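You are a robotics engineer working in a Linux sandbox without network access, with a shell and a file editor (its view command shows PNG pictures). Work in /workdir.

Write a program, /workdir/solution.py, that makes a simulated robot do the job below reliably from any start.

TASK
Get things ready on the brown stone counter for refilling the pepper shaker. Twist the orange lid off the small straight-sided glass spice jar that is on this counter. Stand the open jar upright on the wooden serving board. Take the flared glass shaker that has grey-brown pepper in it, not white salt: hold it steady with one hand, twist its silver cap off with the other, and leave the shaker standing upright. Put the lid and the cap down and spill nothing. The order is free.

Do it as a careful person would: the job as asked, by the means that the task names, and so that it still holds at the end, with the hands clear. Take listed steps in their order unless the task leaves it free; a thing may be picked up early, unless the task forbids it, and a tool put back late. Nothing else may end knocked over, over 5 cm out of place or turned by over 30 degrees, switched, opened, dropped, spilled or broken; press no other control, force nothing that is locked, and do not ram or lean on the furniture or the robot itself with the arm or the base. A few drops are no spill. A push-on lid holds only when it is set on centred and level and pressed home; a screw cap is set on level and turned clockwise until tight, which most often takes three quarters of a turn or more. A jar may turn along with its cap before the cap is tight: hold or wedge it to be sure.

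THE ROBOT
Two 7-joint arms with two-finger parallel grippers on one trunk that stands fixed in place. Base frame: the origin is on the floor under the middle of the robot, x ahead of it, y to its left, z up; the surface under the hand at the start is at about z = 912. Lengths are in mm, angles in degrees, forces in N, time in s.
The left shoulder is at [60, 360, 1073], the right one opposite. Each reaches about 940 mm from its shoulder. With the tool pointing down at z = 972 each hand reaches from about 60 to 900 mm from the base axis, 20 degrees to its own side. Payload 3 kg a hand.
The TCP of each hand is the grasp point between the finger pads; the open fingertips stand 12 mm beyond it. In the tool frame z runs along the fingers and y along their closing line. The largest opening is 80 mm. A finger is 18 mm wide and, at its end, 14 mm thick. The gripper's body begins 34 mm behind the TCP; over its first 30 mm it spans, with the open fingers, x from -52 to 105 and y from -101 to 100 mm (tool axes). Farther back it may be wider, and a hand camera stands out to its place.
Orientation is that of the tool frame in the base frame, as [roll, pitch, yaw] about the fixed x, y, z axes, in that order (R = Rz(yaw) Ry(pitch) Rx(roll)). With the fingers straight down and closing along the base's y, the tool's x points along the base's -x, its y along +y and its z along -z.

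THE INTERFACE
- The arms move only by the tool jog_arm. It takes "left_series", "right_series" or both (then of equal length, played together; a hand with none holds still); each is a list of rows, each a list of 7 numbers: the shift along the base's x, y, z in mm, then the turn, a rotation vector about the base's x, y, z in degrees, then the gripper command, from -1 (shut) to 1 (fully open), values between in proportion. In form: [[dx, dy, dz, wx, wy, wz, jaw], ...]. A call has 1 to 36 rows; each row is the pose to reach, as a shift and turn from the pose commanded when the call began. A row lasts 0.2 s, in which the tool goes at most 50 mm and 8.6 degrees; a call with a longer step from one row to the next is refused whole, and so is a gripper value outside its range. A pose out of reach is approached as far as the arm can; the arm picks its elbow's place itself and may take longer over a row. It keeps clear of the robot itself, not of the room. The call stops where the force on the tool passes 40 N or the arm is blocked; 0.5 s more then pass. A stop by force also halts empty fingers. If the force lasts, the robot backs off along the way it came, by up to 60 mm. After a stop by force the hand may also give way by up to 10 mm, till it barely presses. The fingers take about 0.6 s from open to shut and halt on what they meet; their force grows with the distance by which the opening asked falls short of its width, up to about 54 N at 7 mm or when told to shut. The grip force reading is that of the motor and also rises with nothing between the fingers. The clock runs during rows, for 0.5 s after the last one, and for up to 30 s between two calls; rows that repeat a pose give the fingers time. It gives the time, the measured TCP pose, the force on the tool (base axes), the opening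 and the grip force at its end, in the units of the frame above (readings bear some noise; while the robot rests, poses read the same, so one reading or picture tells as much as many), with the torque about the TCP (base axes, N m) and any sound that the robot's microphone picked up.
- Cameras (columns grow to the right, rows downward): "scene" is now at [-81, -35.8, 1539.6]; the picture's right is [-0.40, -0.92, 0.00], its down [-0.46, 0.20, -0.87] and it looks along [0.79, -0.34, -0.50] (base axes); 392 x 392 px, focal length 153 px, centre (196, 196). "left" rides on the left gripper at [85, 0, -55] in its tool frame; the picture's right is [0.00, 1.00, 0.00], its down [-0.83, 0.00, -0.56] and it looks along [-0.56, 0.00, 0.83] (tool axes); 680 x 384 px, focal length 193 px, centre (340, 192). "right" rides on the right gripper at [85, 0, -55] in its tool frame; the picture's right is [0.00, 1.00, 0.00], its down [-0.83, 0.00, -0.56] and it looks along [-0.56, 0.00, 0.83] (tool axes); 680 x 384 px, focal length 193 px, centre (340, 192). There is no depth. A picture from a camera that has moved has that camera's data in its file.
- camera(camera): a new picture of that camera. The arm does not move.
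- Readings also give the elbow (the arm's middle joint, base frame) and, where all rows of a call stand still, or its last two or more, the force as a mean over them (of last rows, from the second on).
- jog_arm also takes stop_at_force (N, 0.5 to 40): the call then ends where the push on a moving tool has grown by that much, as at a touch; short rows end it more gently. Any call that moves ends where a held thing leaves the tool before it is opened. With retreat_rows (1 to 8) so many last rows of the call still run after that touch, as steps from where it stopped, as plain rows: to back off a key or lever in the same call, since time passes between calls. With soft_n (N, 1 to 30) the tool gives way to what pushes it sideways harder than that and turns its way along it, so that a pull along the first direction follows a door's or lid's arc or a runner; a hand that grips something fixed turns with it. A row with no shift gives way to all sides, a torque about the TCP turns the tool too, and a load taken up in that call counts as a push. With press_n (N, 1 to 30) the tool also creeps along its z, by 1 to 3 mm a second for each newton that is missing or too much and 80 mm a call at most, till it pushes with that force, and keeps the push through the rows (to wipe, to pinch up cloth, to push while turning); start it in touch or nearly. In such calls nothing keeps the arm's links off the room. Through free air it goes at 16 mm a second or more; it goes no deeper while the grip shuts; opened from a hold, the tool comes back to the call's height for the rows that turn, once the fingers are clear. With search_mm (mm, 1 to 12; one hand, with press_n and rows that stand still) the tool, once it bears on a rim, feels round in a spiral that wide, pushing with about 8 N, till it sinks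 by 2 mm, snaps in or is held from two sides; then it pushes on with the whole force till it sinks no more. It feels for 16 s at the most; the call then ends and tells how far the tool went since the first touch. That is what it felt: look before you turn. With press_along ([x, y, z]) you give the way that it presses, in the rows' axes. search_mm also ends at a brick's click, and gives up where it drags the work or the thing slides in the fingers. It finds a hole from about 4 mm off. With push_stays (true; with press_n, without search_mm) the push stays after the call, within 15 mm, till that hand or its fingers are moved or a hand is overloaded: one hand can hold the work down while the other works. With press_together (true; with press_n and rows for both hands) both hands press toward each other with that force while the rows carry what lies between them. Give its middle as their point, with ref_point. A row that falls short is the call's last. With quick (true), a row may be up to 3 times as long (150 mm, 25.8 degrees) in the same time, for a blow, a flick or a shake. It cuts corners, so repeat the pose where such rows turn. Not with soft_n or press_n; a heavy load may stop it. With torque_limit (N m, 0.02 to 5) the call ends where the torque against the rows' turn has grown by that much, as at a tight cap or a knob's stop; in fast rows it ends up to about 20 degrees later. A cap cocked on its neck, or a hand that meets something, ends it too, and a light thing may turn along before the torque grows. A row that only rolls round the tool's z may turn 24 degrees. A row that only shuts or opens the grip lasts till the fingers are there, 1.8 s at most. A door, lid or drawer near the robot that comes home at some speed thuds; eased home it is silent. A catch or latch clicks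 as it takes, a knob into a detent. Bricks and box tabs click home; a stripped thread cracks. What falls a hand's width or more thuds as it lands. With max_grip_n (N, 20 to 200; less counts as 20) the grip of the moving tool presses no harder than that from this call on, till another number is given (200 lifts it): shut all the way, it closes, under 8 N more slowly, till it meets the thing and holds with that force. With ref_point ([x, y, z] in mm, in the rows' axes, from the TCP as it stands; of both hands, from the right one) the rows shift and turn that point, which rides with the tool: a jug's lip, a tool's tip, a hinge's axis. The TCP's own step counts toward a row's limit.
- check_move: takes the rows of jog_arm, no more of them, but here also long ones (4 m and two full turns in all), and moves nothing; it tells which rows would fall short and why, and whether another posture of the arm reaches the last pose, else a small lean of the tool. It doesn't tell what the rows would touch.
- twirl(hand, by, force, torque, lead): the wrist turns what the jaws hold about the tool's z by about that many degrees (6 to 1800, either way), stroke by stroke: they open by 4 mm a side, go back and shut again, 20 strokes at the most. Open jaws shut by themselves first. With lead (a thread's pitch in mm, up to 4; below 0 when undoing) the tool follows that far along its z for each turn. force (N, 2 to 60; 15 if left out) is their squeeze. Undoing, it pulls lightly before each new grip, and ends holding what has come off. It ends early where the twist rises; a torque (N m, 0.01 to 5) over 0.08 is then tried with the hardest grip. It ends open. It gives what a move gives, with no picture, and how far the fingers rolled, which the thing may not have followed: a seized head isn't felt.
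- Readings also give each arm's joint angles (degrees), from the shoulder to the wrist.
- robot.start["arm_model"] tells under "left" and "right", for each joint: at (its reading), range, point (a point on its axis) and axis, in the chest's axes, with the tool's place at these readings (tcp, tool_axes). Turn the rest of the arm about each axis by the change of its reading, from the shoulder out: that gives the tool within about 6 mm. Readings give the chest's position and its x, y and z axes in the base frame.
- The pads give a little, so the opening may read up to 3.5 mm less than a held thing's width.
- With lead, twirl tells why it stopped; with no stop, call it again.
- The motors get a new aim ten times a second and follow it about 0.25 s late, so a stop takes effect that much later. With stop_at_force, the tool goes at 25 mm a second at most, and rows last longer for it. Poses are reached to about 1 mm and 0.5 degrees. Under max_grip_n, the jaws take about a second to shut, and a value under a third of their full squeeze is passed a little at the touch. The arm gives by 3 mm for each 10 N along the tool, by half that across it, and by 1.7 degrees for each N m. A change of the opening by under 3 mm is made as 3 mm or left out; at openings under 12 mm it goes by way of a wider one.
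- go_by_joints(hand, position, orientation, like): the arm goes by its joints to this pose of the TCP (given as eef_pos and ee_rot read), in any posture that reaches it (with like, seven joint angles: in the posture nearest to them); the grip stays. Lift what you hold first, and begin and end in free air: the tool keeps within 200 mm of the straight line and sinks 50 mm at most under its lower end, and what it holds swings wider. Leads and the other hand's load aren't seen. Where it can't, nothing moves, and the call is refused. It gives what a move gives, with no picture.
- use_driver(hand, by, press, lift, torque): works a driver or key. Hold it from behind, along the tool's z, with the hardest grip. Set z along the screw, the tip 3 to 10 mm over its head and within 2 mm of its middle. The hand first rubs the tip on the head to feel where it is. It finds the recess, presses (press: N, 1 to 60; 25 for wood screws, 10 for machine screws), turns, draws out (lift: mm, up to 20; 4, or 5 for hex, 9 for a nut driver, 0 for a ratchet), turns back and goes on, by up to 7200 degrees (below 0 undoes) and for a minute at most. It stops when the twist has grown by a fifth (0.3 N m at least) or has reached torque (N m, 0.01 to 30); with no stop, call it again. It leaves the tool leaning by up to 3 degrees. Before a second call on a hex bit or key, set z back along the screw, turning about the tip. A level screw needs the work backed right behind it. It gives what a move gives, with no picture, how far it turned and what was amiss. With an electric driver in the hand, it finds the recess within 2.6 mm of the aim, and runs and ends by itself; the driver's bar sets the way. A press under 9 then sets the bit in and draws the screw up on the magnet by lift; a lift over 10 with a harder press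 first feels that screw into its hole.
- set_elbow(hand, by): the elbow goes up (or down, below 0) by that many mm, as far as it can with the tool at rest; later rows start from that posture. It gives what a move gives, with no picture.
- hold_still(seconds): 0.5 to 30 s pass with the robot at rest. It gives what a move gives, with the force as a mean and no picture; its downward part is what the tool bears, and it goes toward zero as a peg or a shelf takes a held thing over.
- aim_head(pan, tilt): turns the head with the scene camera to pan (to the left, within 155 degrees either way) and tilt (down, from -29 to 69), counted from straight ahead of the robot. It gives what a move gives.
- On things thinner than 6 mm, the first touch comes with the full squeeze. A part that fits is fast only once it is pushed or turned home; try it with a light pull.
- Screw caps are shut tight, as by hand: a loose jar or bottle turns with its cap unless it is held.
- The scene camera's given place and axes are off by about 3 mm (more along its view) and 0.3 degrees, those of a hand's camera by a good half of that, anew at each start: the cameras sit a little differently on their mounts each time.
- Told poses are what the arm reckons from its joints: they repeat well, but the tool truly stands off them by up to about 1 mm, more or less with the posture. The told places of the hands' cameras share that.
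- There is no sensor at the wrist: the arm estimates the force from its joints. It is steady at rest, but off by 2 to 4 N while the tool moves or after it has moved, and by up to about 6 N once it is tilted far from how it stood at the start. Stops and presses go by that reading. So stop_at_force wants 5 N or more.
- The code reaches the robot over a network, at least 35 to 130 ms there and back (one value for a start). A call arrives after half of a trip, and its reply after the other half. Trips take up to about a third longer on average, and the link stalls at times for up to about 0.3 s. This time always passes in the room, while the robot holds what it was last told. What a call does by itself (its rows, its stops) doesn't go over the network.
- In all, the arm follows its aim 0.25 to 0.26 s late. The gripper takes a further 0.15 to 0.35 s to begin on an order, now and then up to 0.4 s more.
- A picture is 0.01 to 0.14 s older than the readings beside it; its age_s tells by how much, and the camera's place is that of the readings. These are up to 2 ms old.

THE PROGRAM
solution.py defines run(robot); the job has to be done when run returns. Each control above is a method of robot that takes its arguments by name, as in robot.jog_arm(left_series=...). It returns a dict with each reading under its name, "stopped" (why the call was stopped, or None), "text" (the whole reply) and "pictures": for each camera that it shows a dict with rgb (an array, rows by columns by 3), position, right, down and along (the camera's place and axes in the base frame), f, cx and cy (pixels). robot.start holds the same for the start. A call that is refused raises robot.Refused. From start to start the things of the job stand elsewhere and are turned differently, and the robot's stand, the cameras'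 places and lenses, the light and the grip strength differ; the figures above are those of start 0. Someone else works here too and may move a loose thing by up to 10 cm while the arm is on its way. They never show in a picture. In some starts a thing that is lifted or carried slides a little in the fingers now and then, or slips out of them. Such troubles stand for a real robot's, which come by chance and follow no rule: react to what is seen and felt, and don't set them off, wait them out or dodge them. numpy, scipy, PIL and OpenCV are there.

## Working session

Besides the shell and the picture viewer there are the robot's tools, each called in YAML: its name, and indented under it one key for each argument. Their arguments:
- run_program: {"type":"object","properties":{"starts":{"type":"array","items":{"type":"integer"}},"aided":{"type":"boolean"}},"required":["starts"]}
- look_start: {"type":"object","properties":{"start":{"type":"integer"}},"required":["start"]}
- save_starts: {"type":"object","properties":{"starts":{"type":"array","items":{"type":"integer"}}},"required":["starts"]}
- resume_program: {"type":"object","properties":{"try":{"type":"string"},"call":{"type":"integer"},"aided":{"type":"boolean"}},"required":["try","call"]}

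Start 0 reads:
clock: 0.0
left_eef_pos: [484.0, 27.1, 1297.3]
left_ee_rot: [180.0, 0.1, 179.8]
left_wrist_force: [0.0, 0.0, 0.0]
left_ft_torque: [0.0, 0.0, 0.0]
left_width: 79.9
left_grasp_force: 0.0
left_joint angles: [30.7, -1.4, 7.3, 86.8, 0.1, 94.6, 37.9]
left_elbow: [117.9, 312.9, 1391.1]
right_eef_pos: [369.1, -389.2, 1228.6]
right_ee_rot: [-180.0, 0.0, 180.0]
right_wrist_force: [0.0, 0.0, 0.0]
right_ft_torque: [0.0, 0.0, 0.0]
right_width: 79.9
right_grasp_force: 0.0
right_joint angles: [1.6, -44.6, -4.6, 134.9, -3.2, 89.6, -1.7]
right_elbow: [-103.0, -370.9, 1355.9]
chest position: [0.1, -0.0, 1073.0]
chest axes: [[1.0, 0.0, 0.0], [0.0, 1.0, 0.0], [0.0, 0.0, 1.0]]
head pan, tilt: [-23.3, 30.0]
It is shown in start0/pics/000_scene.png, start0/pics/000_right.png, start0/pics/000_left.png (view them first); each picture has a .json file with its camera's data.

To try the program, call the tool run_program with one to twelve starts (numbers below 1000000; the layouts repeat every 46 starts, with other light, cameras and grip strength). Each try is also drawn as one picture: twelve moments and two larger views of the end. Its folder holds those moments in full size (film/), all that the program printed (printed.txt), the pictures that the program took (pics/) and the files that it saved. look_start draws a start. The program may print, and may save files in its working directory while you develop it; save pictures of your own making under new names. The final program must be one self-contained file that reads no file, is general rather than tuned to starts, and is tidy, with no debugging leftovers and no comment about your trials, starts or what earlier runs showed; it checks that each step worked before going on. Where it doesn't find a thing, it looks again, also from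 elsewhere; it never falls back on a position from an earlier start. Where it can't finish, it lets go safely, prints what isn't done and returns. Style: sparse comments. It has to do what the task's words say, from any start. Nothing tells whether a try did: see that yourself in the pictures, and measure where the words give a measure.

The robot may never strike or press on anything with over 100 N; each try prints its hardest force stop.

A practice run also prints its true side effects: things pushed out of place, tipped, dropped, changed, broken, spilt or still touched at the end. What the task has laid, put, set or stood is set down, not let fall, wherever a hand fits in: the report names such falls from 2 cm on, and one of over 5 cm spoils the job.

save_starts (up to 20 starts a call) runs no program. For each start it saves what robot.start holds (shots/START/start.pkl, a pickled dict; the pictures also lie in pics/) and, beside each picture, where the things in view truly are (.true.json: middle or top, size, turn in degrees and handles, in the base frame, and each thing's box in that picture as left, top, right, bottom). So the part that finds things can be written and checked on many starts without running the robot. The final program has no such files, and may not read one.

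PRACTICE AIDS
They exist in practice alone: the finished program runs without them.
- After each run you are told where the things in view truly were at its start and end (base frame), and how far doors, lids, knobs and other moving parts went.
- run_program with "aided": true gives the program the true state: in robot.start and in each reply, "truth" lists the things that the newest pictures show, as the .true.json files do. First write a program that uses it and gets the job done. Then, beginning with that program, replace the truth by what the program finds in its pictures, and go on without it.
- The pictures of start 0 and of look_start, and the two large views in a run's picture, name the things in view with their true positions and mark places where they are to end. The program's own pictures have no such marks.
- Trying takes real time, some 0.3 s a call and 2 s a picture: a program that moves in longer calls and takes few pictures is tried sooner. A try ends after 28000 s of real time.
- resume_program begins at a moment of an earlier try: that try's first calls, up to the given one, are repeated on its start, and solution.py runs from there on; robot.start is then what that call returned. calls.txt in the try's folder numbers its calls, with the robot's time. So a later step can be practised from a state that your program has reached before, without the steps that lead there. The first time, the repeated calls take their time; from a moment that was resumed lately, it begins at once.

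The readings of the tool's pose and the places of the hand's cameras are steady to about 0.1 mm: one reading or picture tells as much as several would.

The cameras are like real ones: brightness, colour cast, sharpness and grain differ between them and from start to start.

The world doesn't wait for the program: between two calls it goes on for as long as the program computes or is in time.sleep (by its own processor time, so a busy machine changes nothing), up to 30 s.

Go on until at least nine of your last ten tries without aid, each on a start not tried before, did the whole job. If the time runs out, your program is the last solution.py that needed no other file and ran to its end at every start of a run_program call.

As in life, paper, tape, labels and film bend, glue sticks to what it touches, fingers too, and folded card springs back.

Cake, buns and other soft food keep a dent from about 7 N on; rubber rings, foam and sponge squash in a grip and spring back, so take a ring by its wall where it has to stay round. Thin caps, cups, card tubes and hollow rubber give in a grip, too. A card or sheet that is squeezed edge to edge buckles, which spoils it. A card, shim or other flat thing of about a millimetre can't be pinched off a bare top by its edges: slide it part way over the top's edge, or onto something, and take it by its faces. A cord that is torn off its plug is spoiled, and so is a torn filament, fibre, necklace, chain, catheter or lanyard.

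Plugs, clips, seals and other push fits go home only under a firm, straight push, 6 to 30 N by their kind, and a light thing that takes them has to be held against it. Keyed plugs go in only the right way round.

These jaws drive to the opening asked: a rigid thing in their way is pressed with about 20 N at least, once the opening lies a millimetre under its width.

```bash
cd /workdir; ls -laR . | head -50; cat start0/pics/*.json; nproc; python3 -V; pip list 2>/dev/null
```

```text
.:
total 16
drwxr-xr-x  4 agent agent 4096 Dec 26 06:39 .
drwxr-xr-x 22 root  root  4096 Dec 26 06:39 ..
drwxr-xr-x  2 agent agent 4096 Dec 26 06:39 pics
drwxr-xr-x  3 agent agent 4096 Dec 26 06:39 start0

./pics:
total 8
drwxr-xr-x 2 agent agent 4096 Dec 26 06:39 .
drwxr-xr-x 4 agent agent 4096 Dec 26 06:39 ..

./start0:
total 12
drwxr-xr-x 3 agent agent 4096 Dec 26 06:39 .
drwxr-xr-x 4 agent agent 4096 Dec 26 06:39 ..
drwxr-xr-x 2 agent agent 4096 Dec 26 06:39 pics

./start0/pics:
total 1168
drwxr-xr-x 2 agent agent   4096 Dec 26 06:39 .
drwxr-xr-x 3 agent agent   4096 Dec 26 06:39 ..
-rw-r--r-- 1 agent agent    192 Jan  1  1970 000_left.json
-rw-r--r-- 1 agent agent 430325 Jan  1  1970 000_left.png
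-rw-r--r-- 1 agent agent    192 Jan  1  1970 000_right.json
-rw-r--r-- 1 agent agent 465501 Jan  1  1970 000_right.png
-rw-r--r-- 1 agent agent    196 Jan  1  1970 000_scene.json
-rw-r--r-- 1 agent agent 270846 Jan  1  1970 000_scene.png
{"position": [398.2, 27.2, 1352.4], "right": [0.0028, 1.0, -0.0004], "down": [0.8256, -0.002, 0.5643], "along": [0.5643, -0.002, -0.8256], "f": 193.4, "cx": 340.0, "cy": 192.0, "age_s": 0.041}{"position": [285.1, -389.5, 1283.9], "right": [-0.0009, 1.0, -0.0002], "down": [0.8265, 0.0009, 0.563], "along": [0.563, 0.0004, -0.8265], "f": 193.4, "cx": 340.0, "cy": 192.0, "age_s": 0.03}{"position": [-81.0, -35.8, 1539.6], "right": [-0.3962, -0.9182, 0.0], "down": [-0.4597, 0.1984, -0.8657], "along": [0.7948, -0.343, -0.5006], "f": 153.0, "cx": 196.0, "cy": 196.0, "age_s": 0.044}2
Python 3.13.15
```

View /workdir/start0/pics/000_scene.png

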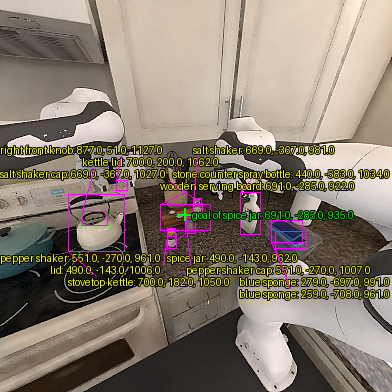

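View /workdir/start0/pics/000_right.png

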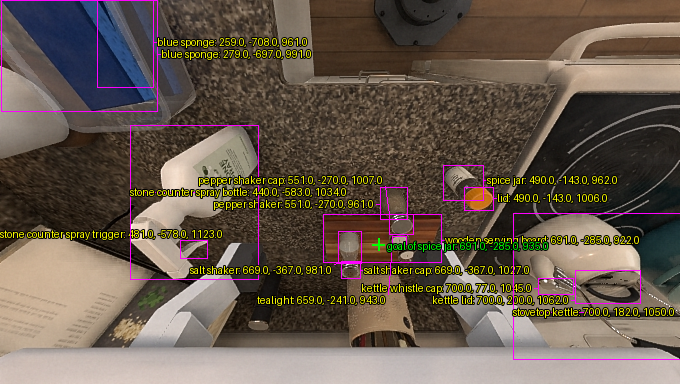

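View /workdir/start0/pics/000_left.png

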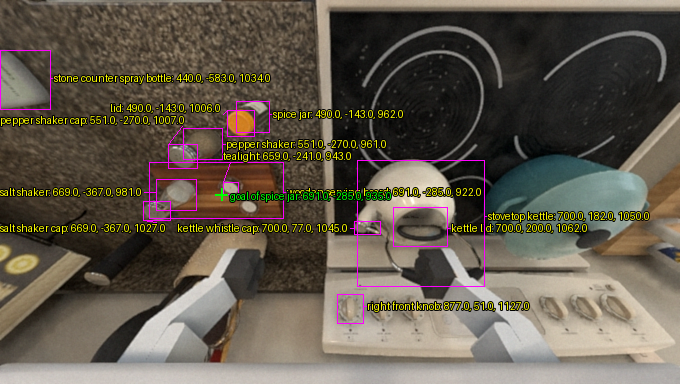

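save_starts:
  starts: [0,1,2,3,4,5,6,7,8,9,10,11,12,13,14,15,16,17,18,19]

```text
shots/0: start.pkl, pics/000_scene.true.json, pics/000_right.true.json, pics/000_left.true.json
shots/1: start.pkl, pics/000_scene.true.json, pics/000_right.true.json, pics/000_left.true.json
shots/2: start.pkl, pics/000_scene.true.json, pics/000_right.true.json, pics/000_left.true.json
shots/3: start.pkl, pics/000_scene.true.json, pics/000_right.true.json, pics/000_left.true.json
shots/4: start.pkl, pics/000_scene.true.json, pics/000_right.true.json, pics/000_left.true.json
shots/5: start.pkl, pics/000_scene.true.json, pics/000_right.true.json, pics/000_left.true.json
shots/6: start.pkl, pics/000_scene.true.json, pics/000_right.true.json, pics/000_left.true.json
shots/7: start.pkl, pics/000_scene.true.json, pics/000_right.true.json, pics/000_left.true.json
shots/8: start.pkl, pics/000_scene.true.json, pics/000_right.true.json, pics/000_left.true.json
shots/9: start.pkl, pics/000_scene.true.json, pics/000_right.true.json, pics/000_left.true.json
shots/10: start.pkl, pics/000_scene.true.json, pics/000_right.true.json, pics/000_left.true.json
shots/11: start.pkl, pics/000_scene.true.json, pics/000_right.true.json, pics/000_left.true.json
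shots/12: start.pkl, pics/000_scene.true.json, pics/000_right.true.json, pics/000_left.true.json
shots/13: start.pkl, pics/000_scene.true.json, pics/000_right.true.json, pics/000_left.true.json
shots/14: start.pkl, pics/000_scene.true.json, pics/000_right.true.json, pics/000_left.true.json
shots/15: start.pkl, pics/000_scene.true.json, pics/000_right.true.json, pics/000_left.true.json
shots/16: start.pkl, pics/000_scene.true.json, pics/000_right.true.json, pics/000_left.true.json
shots/17: start.pkl, pics/000_scene.true.json, pics/000_right.true.json, pics/000_left.true.json
shots/18: start.pkl, pics/000_scene.true.json, pics/000_right.true.json, pics/000_left.true.json
shots/19: start.pkl, pics/000_scene.true.json, pics/000_right.true.json, pics/000_left.true.json
```

```bash
cd /workdir; ls -la shots/0 shots/0/pics; cat shots/0/pics/000_scene.true.json; echo; cat shots/0/pics/000_right.true.json; python3 -c "
import pickle
s=pickle.load(open('shots/0/start.pkl','rb'))
for k,v in s.items():
    if k=='pictures':
        for c,p in v.items(): print(c,{a:(b if a!='rgb' else b.shape) for a,b in p.items()})
    else: print(k,v)
"
```

```text
shots/0:
total 2000
drwxr-xr-x  3 agent agent    4096 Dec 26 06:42 .
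drwxr-xr-x 22 agent agent    4096 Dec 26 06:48 ..
drwxr-xr-x  2 agent agent    4096 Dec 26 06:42 pics
-rw-r--r--  1 agent agent 2032383 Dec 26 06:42 start.pkl

shots/0/pics:
total 1132
drwxr-xr-x 2 agent agent   4096 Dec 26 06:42 .
drwxr-xr-x 3 agent agent   4096 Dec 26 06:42 ..
-rw-r--r-- 1 agent agent    192 Jan  1  1970 000_left.json
-rw-r--r-- 1 agent agent 422574 Jan  1  1970 000_left.png
-rw-r--r-- 1 agent agent   3127 Jan  1  1970 000_left.true.json
-rw-r--r-- 1 agent agent    192 Jan  1  1970 000_right.json
-rw-r--r-- 1 agent agent 444107 Jan  1  1970 000_right.png
-rw-r--r-- 1 agent agent   3181 Jan  1  1970 000_right.true.json
-rw-r--r-- 1 agent agent    196 Jan  1  1970 000_scene.json
-rw-r--r-- 1 agent agent 253082 Jan  1  1970 000_scene.png
-rw-r--r-- 1 agent agent   3129 Jan  1  1970 000_scene.true.json
{"time_s": 0.0, "things": [{"name": "spice jar", "centre": [490.0, -143.0, 962.0], "size": [43.0, 43.0, 100.0], "yaw": -30.0, "tilt": 0, "foot_top_z": [912.0, 1012.0], "box": [167, 233, 176, 248]}, {"name": "wooden serving board", "centre": [691.0, -285.0, 922.0], "size": [290.0, 162.0, 20.0], "yaw": -88.0, "tilt": 0, "foot_top_z": [912.0, 932.0], "box": [160, 204, 210, 230]}, {"name": "pepper shaker", "centre": [551.0, -270.0, 961.0], "size": [57.0, 55.0, 99.0], "yaw": -70.0, "tilt": 0, "foot_top_z": [912.0, 1011.0], "box": [185, 221, 195, 233]}, {"name": "stone counter spray trigger", "centre": [481.0, -578.0, 1123.0], "handles": [[485.0, -577.0, 1115.0]], "moves": "turns", "axis": [-0.14, 0.99, 0.0], "pivot": [476.0, -578.0, 1145.0], "now": -0.0, "shut_open": [0.0, 24.0]}, {"name": "stone counter spray bottle", "centre": [440.0, -583.0, 1034.0], "size": [110.0, 46.0, 244.0], "yaw": -172.0, "tilt": 0, "foot_top_z": [912.0, 1156.0], "box": [240, 192, 260, 234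]}, {"name": "pepper shaker cap", "centre": [551.0, -270.0, 1007.0], "size": [42.0, 42.0, 15.0], "yaw": -70.0, "tilt": 0, "foot_top_z": [999.0, 1014.0], "box": [186, 215, 194, 221]}, {"name": "lid", "centre": [490.0, -143.0, 1006.0], "size": [39.0, 39.0, 18.0], "yaw": -30.0, "tilt": 0, "foot_top_z": [997.0, 1015.0], "box": [167, 228, 175, 236]}, {"name": "kettle whistle cap", "centre": [700.0, 77.0, 1045.0], "handles": [[700.0, 106.0, 1060.0]], "moves": "turns", "axis": [-1.0, 0.0, 0.0], "pivot": [700.0, 90.0, 1049.0], "now": -0.0, "shut_open": [0.0, 70.0]}, {"name": "salt shaker cap", "centre": [669.0, -367.0, 1027.0], "size": [42.0, 42.0, 15.0], "yaw": -90.0, "tilt": 0, "foot_top_z": [1019.0, 1034.0], "box": [194, 198, 201, 204]}, {"name": "kettle lid", "centre": [700.0, 200.0, 1062.0], "size": [111.0, 111.0, 45.0], "yaw": -90.0, "tilt": 0, "foot_top_z": [1039.0, 1084.0], "handles": [[700.0, 200.0, 1078.0]], "box": [82, 211, 107, 225]}, {"name": "salt shaker", "centre": [669.0, -367.0, 981.0], "size": [57.0, 55.0, 99.0], "yaw": -90.0, "tilt": 0, "foot_top_z": [932.0, 1031.0], "box": [193, 203, 202, 215]}, {"name": "stovetop kettle", "centre": [700.0, 182.0, 1050.0], "size": [242.0, 201.0, 269.0], "yaw": -90.0, "tilt": 0, "foot_top_z": [915.0, 1184.0], "handles": [[700.0, 200.0, 1170.0]], "box": [68, 194, 124, 251]}, {"name": "blue sponge", "centre": [279.0, -697.0, 991.0], "corners": [[341.0, -726.0, 1006.0], [330.0, -652.0, 1006.0], [217.0, -668.0, 1006.0], [228.0, -742.0, 1006.0]], "top_z": 1006.0, "box": [271, 220, 302, 242]}, {"name": "right front knob", "centre": [877.0, 51.0, 1127.0], "handles": [[867.0, 51.0, 1130.0]], "moves": "turns", "axis": [0.98, 0.0, -0.21], "pivot": [886.0, 51.0, 1126.0], "now": 0.0, "shut_open": [0.0, 300.0], "box": [116, 180, 127, 190]},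 {"name": "blue sponge", "centre": [259.0, -708.0, 961.0], "corners": [[319.0, -676.0, 976.0], [205.0, -666.0, 976.0], [199.0, -740.0, 976.0], [313.0, -750.0, 976.0]], "top_z": 976.0, "box": [275, 231, 306, 248]}, {"name": "tealight", "centre": [659.0, -241.0, 943.0], "size": [36.0, 36.0, 11.0], "yaw": -20.0, "tilt": 0, "foot_top_z": [938.0, 949.0]}]}
{"time_s": 0.0, "things": [{"name": "spice jar", "centre": [490.0, -143.0, 962.0], "size": [43.0, 43.0, 100.0], "yaw": -30.0, "tilt": 0, "foot_top_z": [912.0, 1012.0], "box": [443, 165, 483, 200]}, {"name": "wooden serving board", "centre": [691.0, -285.0, 922.0], "size": [290.0, 162.0, 20.0], "yaw": -88.0, "tilt": 0, "foot_top_z": [912.0, 932.0], "box": [323, 214, 441, 262]}, {"name": "pepper shaker", "centre": [551.0, -270.0, 961.0], "size": [57.0, 55.0, 99.0], "yaw": -70.0, "tilt": 0, "foot_top_z": [912.0, 1011.0], "box": [380, 187, 407, 219]}, {"name": "stone counter spray trigger", "centre": [481.0, -578.0, 1123.0], "handles": [[485.0, -577.0, 1115.0]], "moves": "turns", "axis": [-0.14, 0.99, 0.0], "pivot": [476.0, -578.0, 1145.0], "now": -0.0, "shut_open": [0.0, 24.0], "box": [180, 240, 207, 258]}, {"name": "stone counter spray bottle", "centre": [440.0, -583.0, 1034.0], "size": [110.0, 46.0, 244.0], "yaw": -172.0, "tilt": 0, "foot_top_z": [912.0, 1156.0], "box": [130, 125, 258, 279]}, {"name": "pepper shaker cap", "centre": [551.0, -270.0, 1007.0], "size": [42.0, 42.0, 15.0], "yaw": -70.0, "tilt": 0, "foot_top_z": [999.0, 1014.0], "box": [389, 214, 413, 234]}, {"name": "lid", "centre": [490.0, -143.0, 1006.0], "size": [39.0, 39.0, 18.0], "yaw": -30.0, "tilt": 0, "foot_top_z": [997.0, 1015.0], "box": [464, 187, 493, 210]}, {"name": "kettle whistle cap", "centre": [700.0, 77.0, 1045.0], "handles": [[700.0, 106.0, 1060.0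]], "moves": "turns", "axis": [-1.0, 0.0, 0.0], "pivot": [700.0, 90.0, 1049.0], "now": -0.0, "shut_open": [0.0, 70.0], "box": [538, 278, 573, 294]}, {"name": "salt shaker cap", "centre": [669.0, -367.0, 1027.0], "size": [42.0, 42.0, 15.0], "yaw": -90.0, "tilt": 0, "foot_top_z": [1019.0, 1034.0], "box": [341, 261, 360, 278]}, {"name": "kettle lid", "centre": [700.0, 200.0, 1062.0], "size": [111.0, 111.0, 45.0], "yaw": -90.0, "tilt": 0, "foot_top_z": [1039.0, 1084.0], "handles": [[700.0, 200.0, 1078.0]], "box": [575, 270, 640, 303]}, {"name": "salt shaker", "centre": [669.0, -367.0, 981.0], "size": [57.0, 55.0, 99.0], "yaw": -90.0, "tilt": 0, "foot_top_z": [932.0, 1031.0], "box": [338, 231, 361, 263]}, {"name": "stovetop kettle", "centre": [700.0, 182.0, 1050.0], "size": [242.0, 201.0, 269.0], "yaw": -90.0, "tilt": 0, "foot_top_z": [915.0, 1184.0], "handles": [[700.0, 200.0, 1170.0]], "box": [513, 213, 680, 359]}, {"name": "blue sponge", "centre": [279.0, -697.0, 991.0], "corners": [[341.0, -726.0, 1006.0], [330.0, -652.0, 1006.0], [217.0, -668.0, 1006.0], [228.0, -742.0, 1006.0]], "top_z": 1006.0, "box": [1, 0, 157, 111]}, {"name": "right front knob", "centre": [877.0, 51.0, 1127.0], "handles": [[867.0, 51.0, 1130.0]], "moves": "turns", "axis": [0.98, 0.0, -0.21], "pivot": [886.0, 51.0, 1126.0], "now": 0.0, "shut_open": [0.0, 300.0]}, {"name": "blue sponge", "centre": [259.0, -708.0, 961.0], "corners": [[319.0, -676.0, 976.0], [205.0, -666.0, 976.0], [199.0, -740.0, 976.0], [313.0, -750.0, 976.0]], "top_z": 976.0, "box": [97, 0, 153, 87]}, {"name": "tealight", "centre": [659.0, -241.0, 943.0], "size": [36.0, 36.0, 11.0], "yaw": -20.0, "tilt": 0, "foot_top_z": [938.0, 949.0], "box": [392, 236, 406, 244]}]}stopped None
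text clock: 0.0
left_eef_pos: [484.0, 27.1, 1297.3]
left_ee_rot: [180.0, 0.1, 179.8]
left_wrist_force: [0.0, 0.0, 0.0]
left_ft_torque: [0.0, 0.0, 0.0]
left_width: 79.9
left_grasp_force: 0.0
left_joint angles: [30.7, -1.4, 7.3, 86.8, 0.1, 94.6, 37.9]
left_elbow: [117.9, 312.9, 1391.1]
right_eef_pos: [369.1, -389.2, 1228.6]
right_ee_rot: [-180.0, 0.0, 180.0]
right_wrist_force: [0.0, 0.0, 0.0]
right_ft_torque: [0.0, 0.0, 0.0]
right_width: 79.9
right_grasp_force: 0.0
right_joint angles: [1.6, -44.6, -4.6, 134.9, -3.2, 89.6, -1.7]
right_elbow: [-103.0, -370.9, 1355.9]
chest position: [0.1, -0.0, 1073.0]
chest axes: [[1.0, 0.0, 0.0], [0.0, 1.0, 0.0], [0.0, 0.0, 1.0]]
head pan, tilt: [-23.3, 30.0]
clock 0.0
left_eef_pos [484.0, 27.1, 1297.3]
left_ee_rot [180.0, 0.1, 179.8]
left_wrist_force [0.0, 0.0, 0.0]
left_ft_torque [0.0, 0.0, 0.0]
left_width 79.9
left_grasp_force 0.0
left_joint angles [30.7, -1.4, 7.3, 86.8, 0.1, 94.6, 37.9]
left_elbow [117.9, 312.9, 1391.1]
right_eef_pos [369.1, -389.2, 1228.6]
right_ee_rot [-180.0, 0.0, 180.0]
right_wrist_force [0.0, 0.0, 0.0]
right_ft_torque [0.0, 0.0, 0.0]
right_width 79.9
right_grasp_force 0.0
right_joint angles [1.6, -44.6, -4.6, 134.9, -3.2, 89.6, -1.7]
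right_elbow [-103.0, -370.9, 1355.9]
chest position [0.1, -0.0, 1073.0]
chest axes [[1.0, 0.0, 0.0], [0.0, 1.0, 0.0], [0.0, 0.0, 1.0]]
head pan, tilt [-23.3, 30.0]
scene {'position': array([ -81. ,  -35.8, 1539.6]), 'right': array([-0.3962, -0.9182,  0.    ]), 'down': array([-0.4597,  0.1984, -0.8657]), 'along': array([ 0.7948, -0.343 , -0.5006]), 'f': 153.0, 'cx': 196.0, 'cy': 196.0, 'age_s': 0.044, 'rgb': (392, 392, 3)}
right {'position': array([ 285.1, -389.5, 1283.9]), 'right': array([-9.e-04,  1.e+00, -2.e-04]), 'down': array([0.8265, 0.0009, 0.563 ]), 'along': array([ 5.630e-01,  4.000e-04, -8.265e-01]), 'f': 193.4, 'cx': 340.0, 'cy': 192.0, 'age_s': 0.03, 'rgb': (384, 680, 3)}
left {'position': array([ 398.2,   27.2, 1352.4]), 'right': array([ 2.8e-03,  1.0e+00, -4.0e-04]), 'down': array([ 0.8256, -0.002 ,  0.5643]), 'along': array([ 0.5643, -0.002 , -0.8256]), 'f': 193.4, 'cx': 340.0, 'cy': 192.0, 'age_s': 0.041, 'rgb': (384, 680, 3)}
arm_model {'left': {'at': [30.71, -1.42, 7.33, 86.76, 0.12, 94.58, 37.87], 'range': [[-164.0, 164.0], [-99.0, 99.0], [-164.0, 164.0], [6.0, 174.0], [-164.0, 164.0], [-33.0, 179.0], [-209.0, 119.0]], 'point': [[60.0, 360.0, 0.0], [60.0, 360.0, 0.0], [53.3, 364.0, 315.9], [118.2, 313.2, 317.9], [414.2, 81.2, 431.3], [414.2, 81.2, 431.3], [483.7, 27.0, 324.4]], 'axis': [[0.0, 0.0, -1.0], [0.5107, 0.8598, 0.0], [0.0213, -0.0127, -0.9997], [0.6161, 0.7876, 0.0032], [-0.7849, 0.6143, -0.081], [0.6163, 0.7875, 0.0011], [-0.0017, -0.0001, 1.0]], 'slides': [False, False, False, False, False, False, False], 'tcp': [483.8, 27.0, 224.4], 'tool_axes': [[-1.0, 0.003, -0.0017], [0.0031, 1.0, 0.0002], [0.0017, 0.0001, -1.0]]}, 'right': {'at': [1.62, -44.61, -4.6, 134.87, -3.21, 89.64, -1.67], 'range': [[-164.0, 164.0], [-99.0, 99.0], [-164.0, 164.0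], [6.0, 174.0], [-164.0, 164.0], [-33.0, 179.0], [-209.0, 119.0]], 'point': [[60.0, -360.0, 0.0], [60.0, -360.0, 0.0], [-161.8, -366.3, 225.0], [-103.1, -371.2, 282.7], [281.1, -386.9, 362.7], [281.1, -386.9, 362.7], [369.1, -389.4, 255.7]], 'axis': [[0.0, 0.0, 1.0], [-0.0283, 0.9996, 0.0], [-0.7019, -0.0198, 0.712], [0.029, 0.998, 0.0564], [0.9996, -0.0286, -0.0062], [0.0287, 0.9996, 0.0004], [0.0001, 0.0004, -1.0]], 'slides': [False, False, False, False, False, False, False], 'tcp': [369.1, -389.3, 155.7], 'tool_axes': [[-1.0, -0.0005, -0.0001], [-0.0005, 1.0, 0.0004], [0.0001, 0.0004, -1.0]]}}
```

save_starts:
  starts: [20,21,22,23,24,25,26,27,28,29,30,31,32,33,34,35,36,37,38,39]

```text
shots/20: start.pkl, pics/000_scene.true.json, pics/000_right.true.json, pics/000_left.true.json
shots/21: start.pkl, pics/000_scene.true.json, pics/000_right.true.json, pics/000_left.true.json
shots/22: start.pkl, pics/000_scene.true.json, pics/000_right.true.json, pics/000_left.true.json
shots/23: start.pkl, pics/000_scene.true.json, pics/000_right.true.json, pics/000_left.true.json
shots/24: start.pkl, pics/000_scene.true.json, pics/000_right.true.json, pics/000_left.true.json
shots/25: start.pkl, pics/000_scene.true.json, pics/000_right.true.json, pics/000_left.true.json
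shots/26: start.pkl, pics/000_scene.true.json, pics/000_right.true.json, pics/000_left.true.json
shots/27: start.pkl, pics/000_scene.true.json, pics/000_right.true.json, pics/000_left.true.json
shots/28: start.pkl, pics/000_scene.true.json, pics/000_right.true.json, pics/000_left.true.json
shots/29: start.pkl, pics/000_scene.true.json, pics/000_right.true.json, pics/000_left.true.json
shots/30: start.pkl, pics/000_scene.true.json, pics/000_right.true.json, pics/000_left.true.json
shots/31: start.pkl, pics/000_scene.true.json, pics/000_right.true.json, pics/000_left.true.json
shots/32: start.pkl, pics/000_scene.true.json, pics/000_right.true.json, pics/000_left.true.json
shots/33: start.pkl, pics/000_scene.true.json, pics/000_right.true.json, pics/000_left.true.json
shots/34: start.pkl, pics/000_scene.true.json, pics/000_right.true.json, pics/000_left.true.json
shots/35: start.pkl, pics/000_scene.true.json, pics/000_right.true.json, pics/000_left.true.json
shots/36: start.pkl, pics/000_scene.true.json, pics/000_right.true.json, pics/000_left.true.json
shots/37: start.pkl, pics/000_scene.true.json, pics/000_right.true.json, pics/000_left.true.json
shots/38: start.pkl, pics/000_scene.true.json, pics/000_right.true.json, pics/000_left.true.json
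shots/39: start.pkl, pics/000_scene.true.json, pics/000_right.true.json, pics/000_left.true.json
```

save_starts:
  starts: [40,41,42,43,44,45,46,47,48,49]

```text
shots/40: start.pkl, pics/000_scene.true.json, pics/000_right.true.json, pics/000_left.true.json
shots/41: start.pkl, pics/000_scene.true.json, pics/000_right.true.json, pics/000_left.true.json
shots/42: start.pkl, pics/000_scene.true.json, pics/000_right.true.json, pics/000_left.true.json
shots/43: start.pkl, pics/000_scene.true.json, pics/000_right.true.json, pics/000_left.true.json
shots/44: start.pkl, pics/000_scene.true.json, pics/000_right.true.json, pics/000_left.true.json
shots/45: start.pkl, pics/000_scene.true.json, pics/000_right.true.json, pics/000_left.true.json
shots/46: start.pkl, pics/000_scene.true.json, pics/000_right.true.json, pics/000_left.true.json
shots/47: start.pkl, pics/000_scene.true.json, pics/000_right.true.json, pics/000_left.true.json
shots/48: start.pkl, pics/000_scene.true.json, pics/000_right.true.json, pics/000_left.true.json
shots/49: start.pkl, pics/000_scene.true.json, pics/000_right.true.json, pics/000_left.true.json
```

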